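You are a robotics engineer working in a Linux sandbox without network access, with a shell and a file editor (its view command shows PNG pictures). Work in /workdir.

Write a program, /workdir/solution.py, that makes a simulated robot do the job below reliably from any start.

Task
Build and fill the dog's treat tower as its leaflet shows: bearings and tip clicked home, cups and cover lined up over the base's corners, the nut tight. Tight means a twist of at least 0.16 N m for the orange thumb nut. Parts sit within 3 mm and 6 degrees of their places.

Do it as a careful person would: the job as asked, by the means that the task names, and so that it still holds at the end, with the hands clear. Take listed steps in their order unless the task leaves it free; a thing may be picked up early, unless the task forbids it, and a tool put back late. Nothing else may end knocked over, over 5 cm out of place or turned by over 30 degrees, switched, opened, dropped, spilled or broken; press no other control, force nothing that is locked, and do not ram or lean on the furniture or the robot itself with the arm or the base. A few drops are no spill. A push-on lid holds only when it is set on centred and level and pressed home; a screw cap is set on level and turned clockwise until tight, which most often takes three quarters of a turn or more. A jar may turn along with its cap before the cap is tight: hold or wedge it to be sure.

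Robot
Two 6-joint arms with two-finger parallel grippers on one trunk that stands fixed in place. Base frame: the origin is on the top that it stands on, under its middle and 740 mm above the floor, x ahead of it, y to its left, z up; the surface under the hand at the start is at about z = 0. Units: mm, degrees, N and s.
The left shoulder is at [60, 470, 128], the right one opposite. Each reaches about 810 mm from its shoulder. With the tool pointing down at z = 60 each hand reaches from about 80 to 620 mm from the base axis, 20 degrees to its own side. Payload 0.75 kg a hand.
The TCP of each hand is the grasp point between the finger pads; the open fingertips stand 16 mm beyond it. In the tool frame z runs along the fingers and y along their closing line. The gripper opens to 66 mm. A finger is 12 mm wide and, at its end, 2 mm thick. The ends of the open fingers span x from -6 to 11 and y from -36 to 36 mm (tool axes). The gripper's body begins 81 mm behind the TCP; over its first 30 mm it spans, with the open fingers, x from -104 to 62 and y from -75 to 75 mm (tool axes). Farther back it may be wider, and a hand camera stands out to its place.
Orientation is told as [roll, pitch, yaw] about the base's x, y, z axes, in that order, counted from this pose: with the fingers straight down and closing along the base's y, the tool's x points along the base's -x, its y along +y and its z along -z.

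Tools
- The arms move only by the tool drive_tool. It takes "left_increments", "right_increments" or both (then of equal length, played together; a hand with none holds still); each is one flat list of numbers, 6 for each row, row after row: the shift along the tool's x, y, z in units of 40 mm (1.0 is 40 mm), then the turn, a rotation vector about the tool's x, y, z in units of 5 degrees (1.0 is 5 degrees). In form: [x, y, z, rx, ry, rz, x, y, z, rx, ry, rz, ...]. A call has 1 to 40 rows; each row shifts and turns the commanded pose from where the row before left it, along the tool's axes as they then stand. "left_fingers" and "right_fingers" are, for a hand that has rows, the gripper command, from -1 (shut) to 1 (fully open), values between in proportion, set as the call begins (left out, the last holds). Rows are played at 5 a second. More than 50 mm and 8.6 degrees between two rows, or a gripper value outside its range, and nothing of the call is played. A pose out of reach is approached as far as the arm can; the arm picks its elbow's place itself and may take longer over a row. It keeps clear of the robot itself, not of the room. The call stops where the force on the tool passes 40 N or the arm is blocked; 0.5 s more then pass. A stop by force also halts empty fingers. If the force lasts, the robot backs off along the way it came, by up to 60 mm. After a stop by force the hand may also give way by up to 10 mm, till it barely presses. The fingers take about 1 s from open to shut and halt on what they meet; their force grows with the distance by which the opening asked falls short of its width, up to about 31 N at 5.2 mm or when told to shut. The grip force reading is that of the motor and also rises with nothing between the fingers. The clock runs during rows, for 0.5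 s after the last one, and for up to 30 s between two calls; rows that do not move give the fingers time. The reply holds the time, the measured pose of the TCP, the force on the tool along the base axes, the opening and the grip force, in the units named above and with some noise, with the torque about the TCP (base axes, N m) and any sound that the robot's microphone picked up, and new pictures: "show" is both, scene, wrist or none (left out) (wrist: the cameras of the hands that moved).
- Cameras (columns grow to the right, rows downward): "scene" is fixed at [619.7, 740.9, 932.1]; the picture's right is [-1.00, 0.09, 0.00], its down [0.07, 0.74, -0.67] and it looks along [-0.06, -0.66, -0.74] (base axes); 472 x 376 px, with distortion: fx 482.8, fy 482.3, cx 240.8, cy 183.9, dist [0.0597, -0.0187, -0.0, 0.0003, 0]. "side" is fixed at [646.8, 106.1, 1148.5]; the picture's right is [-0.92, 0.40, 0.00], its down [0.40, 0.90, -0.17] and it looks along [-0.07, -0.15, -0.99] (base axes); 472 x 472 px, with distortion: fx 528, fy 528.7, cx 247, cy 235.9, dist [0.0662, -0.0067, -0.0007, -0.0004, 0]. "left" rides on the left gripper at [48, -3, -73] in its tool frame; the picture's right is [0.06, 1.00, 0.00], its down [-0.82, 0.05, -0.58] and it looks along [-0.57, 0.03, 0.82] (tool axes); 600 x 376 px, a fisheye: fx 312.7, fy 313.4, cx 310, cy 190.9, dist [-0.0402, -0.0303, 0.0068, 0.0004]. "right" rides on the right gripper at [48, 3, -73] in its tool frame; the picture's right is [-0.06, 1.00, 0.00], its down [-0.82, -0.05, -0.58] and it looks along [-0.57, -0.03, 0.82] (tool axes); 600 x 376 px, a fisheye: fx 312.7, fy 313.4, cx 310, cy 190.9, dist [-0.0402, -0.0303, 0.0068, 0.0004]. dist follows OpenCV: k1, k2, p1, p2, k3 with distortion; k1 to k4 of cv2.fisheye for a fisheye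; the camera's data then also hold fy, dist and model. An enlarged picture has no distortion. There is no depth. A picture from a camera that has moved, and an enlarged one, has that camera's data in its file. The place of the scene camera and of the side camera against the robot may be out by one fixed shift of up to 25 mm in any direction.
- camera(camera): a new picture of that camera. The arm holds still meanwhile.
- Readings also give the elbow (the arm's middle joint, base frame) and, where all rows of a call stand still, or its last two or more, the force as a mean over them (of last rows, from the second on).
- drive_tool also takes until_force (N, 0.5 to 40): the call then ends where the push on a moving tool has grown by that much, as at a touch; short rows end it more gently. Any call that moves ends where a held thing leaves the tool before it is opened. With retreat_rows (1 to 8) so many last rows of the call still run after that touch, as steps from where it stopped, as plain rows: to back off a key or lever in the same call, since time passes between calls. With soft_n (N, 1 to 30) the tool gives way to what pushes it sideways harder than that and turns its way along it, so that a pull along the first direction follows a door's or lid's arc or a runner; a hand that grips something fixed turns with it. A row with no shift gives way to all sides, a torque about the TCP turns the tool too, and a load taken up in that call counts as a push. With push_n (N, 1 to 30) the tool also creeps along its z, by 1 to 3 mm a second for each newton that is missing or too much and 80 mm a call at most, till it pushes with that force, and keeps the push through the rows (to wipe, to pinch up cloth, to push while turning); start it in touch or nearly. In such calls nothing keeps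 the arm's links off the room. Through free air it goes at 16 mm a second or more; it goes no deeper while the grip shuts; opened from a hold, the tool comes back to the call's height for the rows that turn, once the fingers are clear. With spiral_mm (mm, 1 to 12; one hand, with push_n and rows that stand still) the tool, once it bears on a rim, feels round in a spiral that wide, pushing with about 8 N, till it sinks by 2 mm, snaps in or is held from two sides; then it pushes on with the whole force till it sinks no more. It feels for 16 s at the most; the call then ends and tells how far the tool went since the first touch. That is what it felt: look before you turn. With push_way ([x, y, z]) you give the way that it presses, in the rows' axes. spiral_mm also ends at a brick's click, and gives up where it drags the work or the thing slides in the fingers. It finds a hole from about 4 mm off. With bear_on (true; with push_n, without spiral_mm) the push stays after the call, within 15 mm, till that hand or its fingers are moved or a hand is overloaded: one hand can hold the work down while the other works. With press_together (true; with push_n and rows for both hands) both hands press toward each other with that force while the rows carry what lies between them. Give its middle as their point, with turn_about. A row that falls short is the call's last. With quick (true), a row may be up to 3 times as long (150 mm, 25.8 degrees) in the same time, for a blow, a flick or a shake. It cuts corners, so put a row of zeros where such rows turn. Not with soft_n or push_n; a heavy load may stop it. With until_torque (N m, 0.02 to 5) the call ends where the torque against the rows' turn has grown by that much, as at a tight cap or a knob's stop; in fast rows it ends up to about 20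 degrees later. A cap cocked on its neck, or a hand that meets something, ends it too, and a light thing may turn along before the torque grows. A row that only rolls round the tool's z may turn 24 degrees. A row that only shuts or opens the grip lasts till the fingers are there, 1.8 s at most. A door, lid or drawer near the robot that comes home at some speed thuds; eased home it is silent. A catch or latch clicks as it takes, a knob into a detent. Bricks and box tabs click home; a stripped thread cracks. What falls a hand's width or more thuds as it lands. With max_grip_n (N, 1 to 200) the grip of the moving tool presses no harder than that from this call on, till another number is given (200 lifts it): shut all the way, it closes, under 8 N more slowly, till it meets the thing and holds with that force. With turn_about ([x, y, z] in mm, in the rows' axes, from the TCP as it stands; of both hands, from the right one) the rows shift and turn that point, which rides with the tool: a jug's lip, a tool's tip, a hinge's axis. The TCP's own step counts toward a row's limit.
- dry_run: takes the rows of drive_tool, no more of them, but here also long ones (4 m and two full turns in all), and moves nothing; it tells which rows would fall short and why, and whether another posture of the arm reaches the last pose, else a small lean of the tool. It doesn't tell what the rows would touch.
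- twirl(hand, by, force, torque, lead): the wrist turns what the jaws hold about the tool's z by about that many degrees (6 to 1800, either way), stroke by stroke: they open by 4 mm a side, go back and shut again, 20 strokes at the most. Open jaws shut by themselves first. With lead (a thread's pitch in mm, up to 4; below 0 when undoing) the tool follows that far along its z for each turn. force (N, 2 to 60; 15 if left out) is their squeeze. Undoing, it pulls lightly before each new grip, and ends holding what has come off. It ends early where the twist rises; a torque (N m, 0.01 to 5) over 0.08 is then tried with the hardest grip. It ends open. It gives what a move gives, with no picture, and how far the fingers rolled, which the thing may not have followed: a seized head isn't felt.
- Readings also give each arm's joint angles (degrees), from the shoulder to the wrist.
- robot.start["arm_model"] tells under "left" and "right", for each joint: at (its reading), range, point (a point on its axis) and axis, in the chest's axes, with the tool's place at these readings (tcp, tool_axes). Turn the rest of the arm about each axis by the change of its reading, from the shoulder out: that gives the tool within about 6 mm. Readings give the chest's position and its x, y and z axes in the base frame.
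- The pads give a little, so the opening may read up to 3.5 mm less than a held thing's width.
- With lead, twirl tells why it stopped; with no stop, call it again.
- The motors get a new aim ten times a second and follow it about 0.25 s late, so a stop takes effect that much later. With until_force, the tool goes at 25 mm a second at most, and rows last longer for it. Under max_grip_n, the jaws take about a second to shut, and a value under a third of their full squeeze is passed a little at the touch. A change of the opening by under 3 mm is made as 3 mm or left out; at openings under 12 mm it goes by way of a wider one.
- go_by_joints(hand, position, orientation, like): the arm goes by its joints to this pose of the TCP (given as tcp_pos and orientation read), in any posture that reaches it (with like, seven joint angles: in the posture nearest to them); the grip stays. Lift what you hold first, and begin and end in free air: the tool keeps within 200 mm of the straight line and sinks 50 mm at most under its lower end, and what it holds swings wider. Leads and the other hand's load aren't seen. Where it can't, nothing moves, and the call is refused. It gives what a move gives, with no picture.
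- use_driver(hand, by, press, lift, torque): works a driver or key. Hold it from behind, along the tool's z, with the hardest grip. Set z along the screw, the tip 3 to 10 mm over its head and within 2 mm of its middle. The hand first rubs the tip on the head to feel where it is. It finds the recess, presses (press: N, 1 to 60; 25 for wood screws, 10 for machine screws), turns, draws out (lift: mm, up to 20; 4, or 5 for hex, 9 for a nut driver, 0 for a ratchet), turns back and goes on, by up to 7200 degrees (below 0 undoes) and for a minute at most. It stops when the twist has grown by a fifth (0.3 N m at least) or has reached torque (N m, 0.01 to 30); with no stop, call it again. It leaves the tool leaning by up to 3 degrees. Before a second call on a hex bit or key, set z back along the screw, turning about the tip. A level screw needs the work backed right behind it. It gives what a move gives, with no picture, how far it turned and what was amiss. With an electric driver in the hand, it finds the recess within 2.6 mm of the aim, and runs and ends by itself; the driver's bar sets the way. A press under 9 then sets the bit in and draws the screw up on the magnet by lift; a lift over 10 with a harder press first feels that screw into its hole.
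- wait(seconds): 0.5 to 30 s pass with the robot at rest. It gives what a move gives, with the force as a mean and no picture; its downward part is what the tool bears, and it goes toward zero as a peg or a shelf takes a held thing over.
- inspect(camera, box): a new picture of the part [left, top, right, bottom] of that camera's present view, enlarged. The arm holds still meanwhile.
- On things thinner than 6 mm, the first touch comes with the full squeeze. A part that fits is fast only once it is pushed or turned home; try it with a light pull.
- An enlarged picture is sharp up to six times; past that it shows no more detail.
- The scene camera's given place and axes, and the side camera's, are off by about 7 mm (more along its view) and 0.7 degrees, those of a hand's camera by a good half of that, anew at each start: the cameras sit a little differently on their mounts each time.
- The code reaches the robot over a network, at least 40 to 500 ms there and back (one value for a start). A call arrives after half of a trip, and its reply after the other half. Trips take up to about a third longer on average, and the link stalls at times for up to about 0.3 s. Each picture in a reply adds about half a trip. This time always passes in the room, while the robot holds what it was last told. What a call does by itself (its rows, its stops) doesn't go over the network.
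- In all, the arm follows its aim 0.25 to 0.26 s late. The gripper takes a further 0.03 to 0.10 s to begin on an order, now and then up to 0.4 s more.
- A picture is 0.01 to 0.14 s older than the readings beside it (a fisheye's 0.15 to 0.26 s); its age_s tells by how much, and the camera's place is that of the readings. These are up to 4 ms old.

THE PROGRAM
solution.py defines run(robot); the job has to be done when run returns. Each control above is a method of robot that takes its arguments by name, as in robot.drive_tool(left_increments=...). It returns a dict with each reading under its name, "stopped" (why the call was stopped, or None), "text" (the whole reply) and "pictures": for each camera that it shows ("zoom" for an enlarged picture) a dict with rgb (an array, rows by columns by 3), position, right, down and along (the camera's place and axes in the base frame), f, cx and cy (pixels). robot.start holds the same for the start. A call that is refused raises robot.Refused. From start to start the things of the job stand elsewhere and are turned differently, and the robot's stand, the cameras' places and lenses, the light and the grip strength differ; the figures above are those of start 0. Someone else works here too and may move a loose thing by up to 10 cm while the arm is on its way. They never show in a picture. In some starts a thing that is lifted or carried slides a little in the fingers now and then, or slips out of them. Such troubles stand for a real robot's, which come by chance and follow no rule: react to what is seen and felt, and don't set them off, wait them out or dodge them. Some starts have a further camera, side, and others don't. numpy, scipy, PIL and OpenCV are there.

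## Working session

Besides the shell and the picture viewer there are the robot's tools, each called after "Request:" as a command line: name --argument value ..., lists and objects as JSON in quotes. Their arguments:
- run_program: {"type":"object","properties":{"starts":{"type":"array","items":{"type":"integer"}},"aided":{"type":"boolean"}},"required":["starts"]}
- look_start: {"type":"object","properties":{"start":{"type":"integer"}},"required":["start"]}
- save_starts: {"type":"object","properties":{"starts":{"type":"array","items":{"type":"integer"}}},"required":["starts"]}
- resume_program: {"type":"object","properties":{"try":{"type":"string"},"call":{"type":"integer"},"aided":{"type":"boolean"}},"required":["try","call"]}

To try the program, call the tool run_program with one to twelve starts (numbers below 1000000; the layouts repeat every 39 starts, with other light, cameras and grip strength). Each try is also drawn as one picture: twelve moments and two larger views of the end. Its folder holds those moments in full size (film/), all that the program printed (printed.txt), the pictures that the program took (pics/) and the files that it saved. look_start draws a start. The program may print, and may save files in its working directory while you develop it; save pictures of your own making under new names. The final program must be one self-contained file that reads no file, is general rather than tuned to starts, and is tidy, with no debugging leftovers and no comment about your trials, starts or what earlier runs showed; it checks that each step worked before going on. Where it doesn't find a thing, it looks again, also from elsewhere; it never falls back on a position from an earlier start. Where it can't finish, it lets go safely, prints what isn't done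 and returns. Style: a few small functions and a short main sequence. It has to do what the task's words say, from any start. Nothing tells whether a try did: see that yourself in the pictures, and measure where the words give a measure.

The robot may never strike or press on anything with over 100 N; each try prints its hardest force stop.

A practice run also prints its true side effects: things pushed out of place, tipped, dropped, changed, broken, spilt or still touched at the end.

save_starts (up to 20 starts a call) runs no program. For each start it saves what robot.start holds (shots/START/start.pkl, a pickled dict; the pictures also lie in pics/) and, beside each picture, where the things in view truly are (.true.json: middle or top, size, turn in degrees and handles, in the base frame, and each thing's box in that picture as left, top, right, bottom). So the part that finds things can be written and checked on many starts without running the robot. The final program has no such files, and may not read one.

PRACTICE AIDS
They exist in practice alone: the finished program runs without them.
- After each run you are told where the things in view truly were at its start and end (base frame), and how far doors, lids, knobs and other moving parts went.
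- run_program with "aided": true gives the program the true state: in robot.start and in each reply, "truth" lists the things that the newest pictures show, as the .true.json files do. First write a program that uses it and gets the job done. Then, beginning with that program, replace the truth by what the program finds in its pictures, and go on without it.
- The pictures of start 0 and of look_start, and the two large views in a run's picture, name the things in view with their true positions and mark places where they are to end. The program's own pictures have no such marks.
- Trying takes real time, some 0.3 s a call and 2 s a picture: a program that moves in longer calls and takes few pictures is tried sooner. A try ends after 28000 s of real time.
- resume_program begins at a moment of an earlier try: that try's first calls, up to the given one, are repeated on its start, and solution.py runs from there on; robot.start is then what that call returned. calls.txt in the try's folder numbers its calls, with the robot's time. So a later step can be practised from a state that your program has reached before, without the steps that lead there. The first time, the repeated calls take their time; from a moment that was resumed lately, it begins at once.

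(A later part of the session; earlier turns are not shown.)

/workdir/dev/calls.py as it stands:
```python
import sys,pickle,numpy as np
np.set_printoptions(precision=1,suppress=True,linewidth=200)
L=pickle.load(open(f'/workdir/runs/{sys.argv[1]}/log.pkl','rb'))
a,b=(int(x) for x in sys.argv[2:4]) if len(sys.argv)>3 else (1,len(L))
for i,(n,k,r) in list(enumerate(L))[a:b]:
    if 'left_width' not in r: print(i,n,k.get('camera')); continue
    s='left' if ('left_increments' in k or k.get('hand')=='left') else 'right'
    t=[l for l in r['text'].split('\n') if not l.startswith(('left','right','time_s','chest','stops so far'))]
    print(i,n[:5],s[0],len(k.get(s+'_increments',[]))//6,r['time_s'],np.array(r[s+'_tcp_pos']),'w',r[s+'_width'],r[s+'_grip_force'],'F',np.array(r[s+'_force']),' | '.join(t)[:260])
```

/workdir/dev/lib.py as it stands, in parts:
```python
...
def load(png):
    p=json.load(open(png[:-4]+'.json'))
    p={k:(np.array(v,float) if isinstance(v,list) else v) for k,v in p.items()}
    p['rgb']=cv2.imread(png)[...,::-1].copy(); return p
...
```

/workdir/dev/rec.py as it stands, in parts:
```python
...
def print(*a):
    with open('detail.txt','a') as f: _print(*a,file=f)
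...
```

```bash
cd /workdir && python3 dev/calls.py 050_start3009 612 634 | cut -c1-120; python3 - <<'E'
import pickle,numpy as np
np.set_printoptions(precision=1,suppress=True,linewidth=200)
for r,rng in (('050_start3009',range(615,627)),('046_start2104',range(639,646))):
    L=pickle.load(open(f'/workdir/runs/{r}/log.pkl','rb'))
    for i in rng:
        x=L[i][2]
        if 'left_width' in x: print(i,L[i][0][:5],np.array(x['left_joint angles']),np.array(x['left_orientation']),np.array(x['left_torque'])*10,x['left_elbow'])
E
```

```text
612 inspect right
613 inspect left
614 inspect right
615 drive l 8 1004.5 [506.   -8.6 118.9] w 44.0 0.0 F [-3.4  5.4 -0.8] 
616 go_by l 0 1005.5 [505.4  -8.7 119.1] w 44.0 0.0 F [0.8 1.  0.1] 
617 drive l 7 1007.7 [505.5  -9.1 119.6] w 28.4 23.4 F [0.5 0.5 0. ] 
618 drive l 14 1011.4 [504.4 -10.6 110.2] w 26.8 25.7 F [10.1 -8.8  6.4] 
619 drive l 5 1013.2 [504.8  -9.9 106.5] w 44.0 0.2 F [ 3.  -2.4  0.2] 
620 drive l 16 1017.3 [505.2  -9.8 118.5] w 44.0 0.1 F [-3.9  5.8 -0.8] 
621 go_by l 0 1018.4 [504.9 -10.  118.3] w 44.0 0.0 F [ 2.9 -3.9  0.6] 
622 drive l 7 1020.6 [506.1  -9.3 119.1] w 28.8 24.1 F [0.3 1.3 0.1] 
623 drive l 14 1024.2 [505.   -8.4 108.9] w 28.8 24.0 F [ 7.4 -4.5  6.5] 
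624 drive l 5 1026.1 [504.8  -8.2 106.3] w 44.0 0.0 F [ 3.  -2.3  0.3] 
625 drive l 16 1030.2 [505.1 -10.  118.6] w 44.0 0.1 F [-4.1  5.9 -0.8] 
626 go_by l 0 1031.2 [504.4  -9.8 117.7] w 44.0 0.1 F [-2.2  2.4 -1.5] 
627 drive l 7 1033.4 [505.   -8.8 118.3] w 27.2 25.9 F [ 2.1 -2.7  0.2] 
628 drive l 14 1037.1 [505.3  -7.1 108.2] w 27.2 24.2 F [ 6.6 -4.9  6.7] 
629 drive l 5 1038.9 [505.3  -7.1 106.1] w 44.0 0.1 F [-0.5  0.2 -1.6] 
630 drive l 16 1043.0 [505.1  -9.4 118.9] w 44.0 0.1 F [-3.9  5.   0. ] 
631 go_by l 0 1044.0 [504.6  -9.4 118.4] w 44.0 0.1 F [ 1.3 -2.9  0.1] 
632 drive l 7 1046.3 [504.9  -9.4 119. ] w 28.8 23.4 F [0.8 0.1 0. ] 
633 drive l 14 1049.9 [505.1  -7.7 108.8] w 28.8 23.3 F [ 6.  -4.1  7.1] 
615 drive [ 53.3  40.4   0.   59.6 -30.1  46.   37.2] [  8.5 -42.1 -33.9] [-1.1 -0.3 -0.5] [203.0, 277.9, 317.9]
616 go_by [ 53.3  40.4   0.   59.5 -29.8  46.2  37.2] [  8.2 -41.9 -33.6] [0.2 0.5 0.6] [203.0, 277.9, 317.9]
617 drive [ 53.3  40.4   0.   59.4 -29.6  46.2  37.1] [  8.  -42.  -33.4] [-1.1 -1.1 -0.8] [203.0, 277.9, 317.9]
618 drive [ 37.7  57.7   0.   27.   33.9  76.5 -65.9] [   2.3  -38.6 -101.9] [ 1.7 -0.4 -1. ] [285.9, 294.8, 238.1]
619 drive [ 37.7  57.8   0.   27.2  33.7  76.5 -65.7] [   1.9  -38.3 -101.4] [ 0.8  1.4 -0.2] [286.1, 295.1, 236.8]
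620 drive [ 53.4  40.4   0.   59.8 -30.1  45.6  37. ] [  8.6 -42.2 -34.3] [-0.7  0.3 -0.4] [203.0, 278.0, 318.2]
621 go_by [ 53.4  40.4   0.   59.9 -29.9  45.6  37.3] [  8.2 -42.2 -33.9] [0.6 0.6 0.7] [203.0, 278.0, 318.2]
622 drive [ 53.3  40.4   0.   59.7 -30.   45.6  37.4] [  8.2 -42.3 -33.7] [-0.8 -2.  -0.2] [203.0, 278.0, 318.2]
623 drive [ 37.5  57.9   0.   26.7  33.9  77.1 -65.6] [   1.6  -38.4 -101.3] [ 0.6  0.  -1. ] [286.9, 295.9, 237.0]
624 drive [ 37.5  57.9   0.   27.1  34.   76.9 -65.7] [   1.4  -38.3 -101.2] [ 0.8  0.5 -0.8] [286.9, 295.9, 237.0]
625 drive [ 53.5  40.6   0.   59.4 -30.2  46.1  37.3] [  8.6 -42.1 -33.9] [-1.  -0.2 -0.3] [203.1, 276.8, 317.0]
626 go_by [ 53.5  40.6   0.   59.4 -29.8  46.4  37.2] [  8.4 -41.8 -33.7] [-0.6 -0.9 -0.7] [203.1, 276.8, 317.0]
639 drive [ 52.9  37.8   0.   64.  -27.6  40.9  40.6] [  0.3 -43.8 -27.4] [-1.4 -0.3 -0.6] [199.0, 286.0, 329.1]
640 go_by [ 52.9  37.8   0.   63.9 -27.4  41.1  40.6] [  0.2 -43.7 -27.2] [-0.3 -0.8 -0.5] [199.0, 286.0, 329.1]
641 drive [ 52.8  37.7   0.   63.9 -27.1  41.   40. ] [  0.2 -43.7 -27.4] [ 0.6 -0.6  0. ] [199.0, 286.0, 329.1]
642 drive [ 37.   51.8   0.   37.9  37.8  70.2 -67.1] [  0.9 -42.2 -97.7] [-0.3 -1.5  1. ] [277.9, 305.9, 267.0]
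643 drive [ 36.9  51.8   0.   37.9  37.9  70.2 -67.3] [  1.1 -42.2 -97.9] [-0.1  0.5 -0.3] [277.9, 305.9, 267.0]
644 drive [ 52.9  37.9   0.   63.8 -27.5  41.1  40.4] [  0.5 -43.7 -27.5] [-1.2 -0.1 -0.3] [198.9, 285.8, 328.0]
645 go_by [ 52.9  37.9   0.   63.7 -27.4  41.2  40.4] [  0.4 -43.6 -27.3] [-1.1 -0.9 -0.7] [200.1, 286.1, 327.9]
```

```bash
cd /workdir && for d in runs/048* runs/040*; do echo -n "$(basename $d): "; awk '{ if ($4=="go_by_joints" && p=="go_by_joints" && $1>3) printf "%s ", $1; p=$4 } END{print ""}' $d/calls.txt; done; grep -v TRUTH runs/050_start3015/detail.txt | grep -E "sight|^#|yaws|found|way" | sed -n 1,22p | cut -c1-140; grep -E "^TRUTH" runs/050_start3015/detail.txt | sed -E 's/(spi|oat)\([^)]*\)//g' | awk '{k=$0; sub(/TRUTH [0-9]+/,"",k); n=gsub(/liv\([0-9]+,[-0-9]+,32/,"&",k); if(n==3)print}' | cut -c1-140 | awk 'NR<14 || NR%25==0' | head -24
```

```text
048_start3000: 
048_start3001: 
048_start3002: 
048_start3003: 
048_start3004: 
048_start3005: 391 
048_start3006: 
048_start3007: 
048_start3008: 
048_start3009: 858 877 896 
048_start3010: 
048_start3011: 
040_start1018: 
040_start1024: 
040_start1028: 
040_start1029: 
040_start1030: 
040_start1031: 
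040_start1032: 59 
040_start1033: 
040_start1034: 
040_start1035: 
040_start1038: 
040_start1051: 
# finding_the_parts call 46
d001 sight teal 0.77 [-0.73 -0.09  0.6   0.    0.    0.2 ] [0.77 0.61 0.62 0.62 0.09 0.62 0.61]
way {'room': np.float64(12.7)}
yaws {'yaws': array([-0.06]), 'h': np.float64(11.3)}
# teal_tier call 104
d007 sight bearing 1.00 [-0.9   0.41  3.83  0.    0.    0.  ] [1.  0.8]
way {'room': np.float64(31.6)}
# teal_bearing call 151
d011 sight liver 0.56 [-2.03  0.08  2.2   0.    0.    0.  ] [0.56]
way {'room': np.float64(12.8)}
d014 sight liver 0.51 [-0.32  0.79  3.58  0.    0.    0.  ] [0.51]
way {'room': np.float64(15.9)}
d017 sight liver 0.48 [-0.8  -1.42  2.04  0.    0.    0.  ] [0.48]
way {'room': np.float64(16.1)}
yaws {'yaws': array([-0.33]), 'h': np.float64(11.3)}
# liver_treats call 228
d021 sight yellow 0.73 [-0.64  1.34  0.25  0.    0.    0.21] [0.73 0.15 0.6  0.61 0.09 0.18 0.14]
way {'room': np.float64(9.0)}
yaws {'yaws': array([-0.36,  0.25]), 'h': np.float64(33.1)}
# yellow_tier call 274
d026 sight bearing 1.00 [-0.06  1.05  2.91  0.    0.    0.  ] [1.  0.8]
way {'room': np.float64(31.7)}
TRUTH 217 cup(492,-10,31|90) liv(457,-9,32|-166) liv(529,-52,32|60) liv(528,31,32|135)
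TRUTH 236 cup(492,-10,31|90) liv(457,-9,32|-166) liv(529,-52,32|60) liv(528,31,32|135) cup(492,-10,140|90)
TRUTH 238 cup(492,-10,31|90) liv(457,-9,32|-166) liv(529,-52,32|60) liv(528,31,32|135) cup(493,-10,140|90)
TRUTH 239 cup(492,-10,31|90) liv(457,-9,32|-166) liv(529,-52,32|60) liv(528,31,32|135) cup(492,-10,140|90)
TRUTH 244 cup(492,-10,31|90) liv(457,-9,32|-166) liv(529,-52,32|60) liv(528,31,32|135) cup(493,-11,136|90)
TRUTH 245 cup(492,-10,31|90) liv(457,-9,32|-166) liv(529,-52,32|60) liv(528,31,32|135) cup(492,-10,125|90)
TRUTH 246 cup(492,-10,31|90) liv(457,-9,32|-166) liv(529,-52,32|60) liv(528,31,32|135) cup(492,-11,125|90)
TRUTH 247 cup(492,-10,31|90) liv(456,-9,32|-166) liv(529,-52,32|60) liv(528,31,32|135) cup(492,-11,125|90)
TRUTH 252 cup(492,-10,31|90) liv(456,-9,32|-166) liv(529,-52,32|60) liv(528,31,32|135) cup(492,-11,113|90)
TRUTH 253 cup(492,-10,31|90) liv(456,-9,32|-166) liv(529,-52,32|60) liv(528,31,32|135) cup(492,-10,100|90)
TRUTH 254 cup(492,-10,31|90) liv(456,-9,32|-166) liv(529,-52,32|60) liv(528,31,32|135) cup(492,-10,87|90)
TRUTH 255 cup(492,-10,31|90) liv(456,-9,32|-166) liv(529,-52,32|60) liv(528,31,32|135) cup(492,-10,74|90)
TRUTH 256 cup(492,-10,31|90) liv(456,-10,32|-166) liv(529,-52,32|60) liv(528,31,32|135) cup(492,-10,60|90)
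TRUTH 336 cup(493,-12,31|96) liv(463,-16,32|-137) liv(534,-49,32|62) liv(528,34,32|137) cup(510,-21,52|-154) 
TRUTH 437 cup(492,-10,31|90) liv(462,-11,32|-144) liv(530,-51,32|56) liv(532,32,32|131) cup(510,-21,52|-150)    cup(490,-9,139|90)
TRUTH 536 cup(492,-10,31|90) liv(462,-10,32|-144) liv(529,-51,32|56) liv(532,33,32|131) cup(510,-20,52|-151)    cup(492,-10,73|90) 
TRUTH 656 cup(492,-9,31|90) liv(462,-10,32|-144) liv(529,-51,32|56) liv(531,33,32|131) cup(510,-20,52|-150)    cup(492,-10,73|90)    tre(492
TRUTH 757 cup(493,-9,31|89) liv(463,-9,32|-144) liv(530,-50,32|55) liv(534,33,32|130) cup(511,-20,52|-151)    cup(494,-9,73|89)    tre(494,-
TRUTH 865 cup(493,-9,31|88) liv(462,-9,32|-145) liv(529,-51,32|55) liv(533,32,32|130) cup(510,-20,52|-152)    cup(493,-9,73|89)    tre(493,-
```

```bash
cd /workdir; wc -l src/*.py; ls dev; ls runs | tail -20
```

```text
   71 src/a_geo.py
  245 src/b_see.py
  130 src/c_parts.py
  228 src/d_arm.py
  135 src/e_bench.py
  524 src/f_work.py
   14 src/z_main.py
 1347 total
build.py
calls.py
cam.py
clear.py
clear2.py
col.py
dims.py
dims2.py
final.py
fing.py
kin.py
leaf.py
leaflets.pkl
lib.py
m.py
main.py
mot.py
plot.py
rec.py
s.py
stats.py
surv
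t_cup.py
t_drift.py
t_find.py
t_hand.py
t_lie.py
t_red.py
t_room.py
t_scene.py
t_search.py
t_survey.py
x1.py
x2.py
x3.py
x4.py
x5.py
x6.py
x7.py
x8.py
048_start3003
048_start3004
048_start3005
048_start3006
048_start3007
048_start3008
048_start3009
048_start3010
048_start3011
049_start3002
050_start3002
050_start3005
050_start3008
050_start3009
050_start3012
050_start3013
050_start3014
050_start3015
050_start3016
050_start3017
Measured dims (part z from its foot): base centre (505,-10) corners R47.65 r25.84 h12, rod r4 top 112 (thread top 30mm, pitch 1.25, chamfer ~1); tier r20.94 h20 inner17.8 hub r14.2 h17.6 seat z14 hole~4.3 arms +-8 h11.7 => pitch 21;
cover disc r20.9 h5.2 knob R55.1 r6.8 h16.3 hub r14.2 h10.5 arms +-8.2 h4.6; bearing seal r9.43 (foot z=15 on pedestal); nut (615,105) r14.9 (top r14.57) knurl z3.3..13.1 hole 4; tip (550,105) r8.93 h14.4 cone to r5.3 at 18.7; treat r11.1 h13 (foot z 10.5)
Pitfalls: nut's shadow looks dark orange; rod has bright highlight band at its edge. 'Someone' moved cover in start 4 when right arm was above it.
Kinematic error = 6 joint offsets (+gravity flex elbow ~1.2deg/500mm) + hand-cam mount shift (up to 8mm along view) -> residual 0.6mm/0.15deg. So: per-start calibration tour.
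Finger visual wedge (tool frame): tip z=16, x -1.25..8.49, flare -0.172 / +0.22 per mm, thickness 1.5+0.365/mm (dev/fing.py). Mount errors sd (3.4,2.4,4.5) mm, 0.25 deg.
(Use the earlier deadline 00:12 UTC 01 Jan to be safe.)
camera/inspect replies carry NO readings. Test on ONE start first (run output ~1k tokens/start). No git: backups in bak/.
```

```bash
cd /workdir; cat src/a_geo.py src/d_arm.py
```

```text
"""Builds and fills the dog's treat tower.

The parts are found by fitting their shapes to the cameras' pictures, which also tells each arm's errors. The right hand
stacks the tiers and the cover; the left brings the bearings, the treats, the nut and the tip. The free hand watches.
"""
from contextlib import suppress

import cv2
import numpy as np
from scipy.optimize import least_squares
from scipy.spatial.transform import Rotation

UP = np.array([0.0, 0.0, 1.0])


class Trouble(Exception):
    """A step that can't be finished."""


class Slipped(Exception):
    """The fingers have lost what they held."""


# ---------------------------------------------------------------- frames

def frame(place=(0, 0, 0), axes=None):
    T = np.eye(4)
    T[:3, 3] = place
    if axes is not None:
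        T[:3, :3] = axes
    return T


def turn(order, *degrees):
    return Rotation.from_euler(order, degrees if len(degrees) > 1 else degrees[0], degrees=True).as_matrix()


def squared(axes):
    """The nearest true rotation to three rounded axes."""
    u, _, v = np.linalg.svd(np.array(axes, float).T)
    return u @ v


def apply(T, points):
    return np.asarray(points, float) @ T[:3, :3].T + T[:3, 3]


def nudged(T, step):
    """T shifted by step[:3] and turned about its own origin by the rotation vector step[3:]."""
    return frame(T[:3, 3] + step[:3], cv2.Rodrigues(np.array(step[3:], float))[0] @ T[:3, :3])


def lifted(T, height):
    return frame(T[:3, 3] + height * UP, T[:3, :3])


def gap(A, B):
    """The step that nudges A onto B."""
    return np.r_[B[:3, 3] - A[:3, 3], Rotation.from_matrix(B[:3, :3] @ A[:3, :3].T).as_rotvec()]


def yaw_of(T):
    return np.degrees(np.arctan2(T[1, 0] - T[0, 1], T[0, 0] + T[1, 1]))


def wrapped(angle, period=360):
    return (angle + period / 2) % period - period / 2


inv = np.linalg.inv
norm = np.linalg.norm


# ---------------------------------------------------------------- arms

FINGERS_DOWN = np.diag([-1.0, 1.0, -1.0])
SIX = [0, 1, 3, 4, 5, 6]
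TIP = 16.0                  # from the TCP to the fingers' ends
WRIST = 200.0               # from the wrist to the TCP
STRETCH = 592.0             # from the shoulder to the wrist, at the most
OPEN = 66.0
CLEAR = 185.0               # a height of the TCP at which what it carries clears the rod
STIFFNESS = np.array([43, 265, 227, 40, 140, 40])    # of the joints, in N m to the radian
# how large an arm's errors may be: its stand's pose in the map (6), its joints' zeros (6), their sag (3)
ERRORS = np.r_[25, 25, 4, np.radians([0.3, 0.3, 1.5] + [1.5] * 6 + [1.0] * 3)]


def hand_axes(heading, lean):
    """The tool pointing down, then leant so that the fingers point toward heading. The jaws close level."""
    return turn("ZY", heading, -lean) @ FINGERS_DOWN


class Arm:
    """One arm, moved in the frame of the map, with its joints' friction and errors allowed for."""

    def __init__(self, robot, name):
        self.robot, self.name = robot, name
        model = robot.start["arm_model"][name]
        chest = np.array(robot.start["chest position"])
        self.side = 1 if name == "left" else -1
        self.zero, self.range = np.radians(model["at"])[SIX], np.radians(model["range"])[SIX]
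        self.points, self.axes = np.array(model["point"])[SIX] + chest, np.array(model["axis"])[SIX]
        self.rest = frame(np.array(model["tcp"]) + chest, squared(model["tool_axes"]))
        self.errors = np.zeros(15)
        self.sightings, self.clicked = [], False
        self.note(robot.start)
        self.lens = View(robot.start["pictures"][name], None)
        self.mount = self.told_mount = inv(self.chain(self.q)[0]) @ camera_frame(self.lens.picture)
        self.hold = self.span = None    # the held part's frame in the tool's frame, and the opening on it
        self.source = self.other = None     # where the held part lay, and the other arm
        self.aim, self.way = self.q, np.zeros(6)
        self.reset()

    def chain(self, q):
        """The tool's frame at joint angles q, its Jacobian and the joints' places."""
        T, axes, points = np.eye(4), [], []
        for axis, point, angle in zip(self.axes, self.points, q - self.zero):
            axes.append(T[:3, :3] @ axis)
            points.append(T[:3, :3] @ point + T[:3, 3])
            R = cv2.Rodrigues(axis / norm(axis) * angle)[0]
            T = T @ frame(point - R @ point, R)
        T, axes, points = T @ self.rest, np.array(axes), np.array(points)
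        return T, np.vstack([np.cross(axes, T[:3, 3] - points).T, axes.T]), points

    def modelled(self, q, errors):
        levers = self.chain(q)[1][2, [1, 2, 4]] / 500
        bent = q + errors[6:12]
        bent[[1, 2, 4]] += errors[12:] * levers
        return nudged(np.eye(4), errors[:6]) @ self.chain(bent)[0]

    def pose_at(self, q):
        return self.modelled(q, self.errors)

    def find_fingers(self):
        """Finds the camera's place on the hand from the open fingers in its pictures."""
        mount, shape = Pose(self.told_mount, (4, 4, 4, 0.2, 0.2, 0.2)), finger_shape(OPEN)
        sights = [(View(view.picture, mount), shape, Pose(np.eye(4))) for _, view in self.sightings]
        fit(sights, (8, 6, 5, 4, 3, 2, 1, 0.7, 0.7))
        self.mount = mount.T

    def learn(self):
        """Fits the arm's errors to where its camera has been seen to be."""
        noise = np.r_[[0.7] * 3, np.radians([0.2] * 3)]

        def misses(x):
            gaps = [gap(self.modelled(q, x * ERRORS), view.T @ inv(self.mount)) for q, view in self.sightings]
            return np.r_[x, np.ravel(gaps / noise)]

        result = least_squares(misses, self.errors / ERRORS, loss="soft_l1", f_scale=2)
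        self.errors = result.x * ERRORS

    def tie(self, q, pose):
        """Puts a camera's pose where the arm's errors have it, and lets it move with them."""
        pose.T = self.modelled(q, self.errors) @ self.mount
        pose.doubt, pose.sway = (0.5, 0.5, 0.5, 0.1, 0.1, 0.1), np.zeros((6, 30))
        for k, change in enumerate(np.diag(ERRORS) / 100):
            pose.sway[:, k + 15 * (self.side > 0)] = 100 * gap(pose.T, self.modelled(q, self.errors + change) @ self.mount)

    def solve(self, T, q):
        """Joint angles near q that bring the tool to T, or None."""
        for _ in range(40):
            step = np.linalg.solve(self.chain(q)[1], gap(self.pose_at(q), T))
            q = q + step * min(1, 0.25 / max(np.abs(step).max(), 1e-9))
            if np.abs(step).max() < 2e-5:
                return q if ((q > self.range[:, 0]) & (q < self.range[:, 1])).all() else None
        return None

    def note(self, reply):
        """Takes in a reply's readings. The tool's pose is told more finely than the joints."""
        name = self.name
        told = frame(reply[name + "_tcp_pos"], turn("xyz", *reply[name + "_orientation"]) @ FINGERS_DOWN)
        q = np.radians(reply[name + "_joint angles"])[SIX]
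        T, jacobian, _ = self.chain(q)
        weight = np.r_[np.full(3, 1 / 0.08), np.full(3, 1 / np.radians(0.04))]
        rows = np.vstack([jacobian * weight[:, None], np.eye(6) / np.radians(0.05)])
        self.q = q + np.linalg.lstsq(rows, np.r_[gap(T, told) * weight, np.zeros(6)], rcond=None)[0]
        self.width, self.force = reply[name + "_width"], np.array(reply[name + "_force"])
        self.reply = reply
        heard = "".join(line for line in reply["text"].splitlines() if line.startswith("heard"))
        self.clicked = (self.clicked or "snap" in heard) and "pop" not in heard

    @property
    def T(self):
        return self.pose_at(self.q)

    def lead(self, q, way):
        """How far each joint's aim has to be ahead of it to carry it against friction (way: -1 to 1)."""
        points = self.chain(q)[2]
        reach = norm((points[4] - points[1])[:2])
        rising = np.array([0.11, -0.0006 * reach, -0.15, 0.21, 0.04, 0.05])
        falling = np.array([-0.11, -0.0041 * reach, -0.88, -0.12, -0.28, -0.05])
        return np.radians((rising + falling) / 2 + way * (rising - falling) / 2)

    def reset(self):
        """Sets the motors' aim, which rows only add to, so that the arm stays where it is."""
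        aim = self.q + self.lead(self.q, 0)
        T = self.chain(aim)[0]
        orientation = Rotation.from_matrix(T[:3, :3] @ FINGERS_DOWN).as_euler("xyz", degrees=True)
        with suppress(self.robot.Refused):
            self.note(self.robot.go_by_joints(hand=self.name, position=T[:3, 3].tolist(), orientation=orientation.tolist(),
                                              like=self.reply[self.name + "_joint angles"]))
            self.aim, self.way = aim, np.zeros(6)

    def play(self, aims, still=1, **options):
        """Sends joint aims as rows of drive_tool."""
        rows, T = [], self.chain(self.aim)[0]
        for aim in aims:
            step = gap(T, self.chain(aim)[0])
            parts = int(max(norm(step[:3]) / 48, np.degrees(norm(step[3:])) / 8.3)) + 1
            for _ in range(parts):
                rows.append(np.r_[step[:3] @ T[:3, :3] / 40, np.degrees(step[3:] @ T[:3, :3]) / 5] / parts)
                T = nudged(T, step / parts)
        rows += [np.zeros(6)] * still
        self.aim = aims[-1] if len(aims) else self.aim
        for first in range(0, len(rows), 40):
            increments = {self.name + "_increments": np.ravel(rows[first:first + 40]).tolist()}
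            self.note(self.robot.drive_tool(**increments, **options))
            stopped = self.reply["stopped"]
            if stopped:
                self.other.note(self.reply)
                self.other.reset()
                self.reset()
            if self.hold is not None and (self.width < self.span - 4 or "left the tool" in (stopped or "")):
                lost, self.hold = self.T @ self.hold, None
                raise Slipped(lost)
            if stopped:
                return False
        return True

    def track(self, goals, pace):
        """Joint angles along straight lines through the goals, pace mm to a row."""
        q, T, path = self.q, self.T, []
        for goal in goals:
            step = gap(T, goal)
            parts = int(max(norm(step[:3]), 250 * norm(step[3:])) / pace) + 1
            for _ in range(parts):
                T = nudged(T, step / parts)
                q = self.solve(T, q)
                if q is None:
                    raise Trouble(f"the {self.name} hand can't reach {np.round(T[:3, 3])}")
                path.append(q)
        return path

    def move(self, *goals, pace=25, **options):
        """Moves through the goals. Tells whether it got through without a stop."""
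        aims, last, way = [], self.q, np.zeros(6)
        for q in self.track(goals, pace):
            way = np.clip(way * (way * (q - last) > 0) + (q - last) / np.radians(0.06), -1, 1)
            if np.abs(way - self.way)[:3].max() > 0.5:
                aims.append(last + self.lead(last, 0.85 * way))
            aims.append(q + self.lead(q, way))
            self.way, last = way, q
        return self.play(aims, **options)

    def push(self, q, force, **options):
        """Stays at the joint angles q and bears down with this force, through the joints' springs."""
        self.way = np.zeros(6)
        aim = q + self.lead(q, self.way) - force * self.chain(q)[1][2] / 1000 / STIFFNESS
        return self.play(np.linspace(self.aim, aim, 2 + int(np.degrees(np.abs(aim - self.aim).max()) / 0.6))[1:], **options)

    def relax(self):
        self.push(self.q, 0)

    def heading_to(self, place):
        x, y = (place - self.points[0])[:2]
        return np.degrees(np.arctan2(y, x))

    def reaches(self, T):
        """Whether the tool gets to T with the elbow still a little bent."""
        wrist = apply(inv(nudged(np.eye(4), self.errors[:6])) @ T, (0, 0, -WRIST))
        return norm(wrist - self.points[1]) < STRETCH

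    def facing(self, target, swing, lean, distance, above=0.3):
        """The tool's frame that has the target that far from the camera, a little above its picture's middle."""
        for lean in range(lean, 50):
            axes = hand_axes(self.heading_to(target) + swing, lean)
            T = frame(target - axes @ apply(self.mount, distance * np.array([0, -np.sin(above), np.cos(above)])), axes)
            if self.reaches(T):
                break
        return T

    def raised(self, T):
        """T brought up to a height that clears everything, and in as far as the arm needs."""
        T, inward = lifted(T, max(0, CLEAR - T[2, 3])), turn("z", self.heading_to(T[:3, 3])) @ (-2, 0, 0)
        for _ in range(100):
            T = T if self.reaches(T) else frame(T[:3, 3] + inward, T[:3, :3])
        return T

    def travel(self, goal, **options):
        detour = [self.raised(self.T), self.raised(goal)] if norm(gap(self.T, goal)[:2]) > 10 else []
        return self.move(*detour, goal, pace=35, **options)

    def park(self):
        self.travel(frame((340, 400 * self.side, 240), hand_axes(-10 * self.side, 10)))

    def fingers(self, width, force=200, still=3):
        options = {self.name + "_fingers": float(np.clip(width / 33 - 1, -1, 1)), "max_grip_n": force}
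        self.push(self.q, 0, still=still, **options)
        return self.width
```

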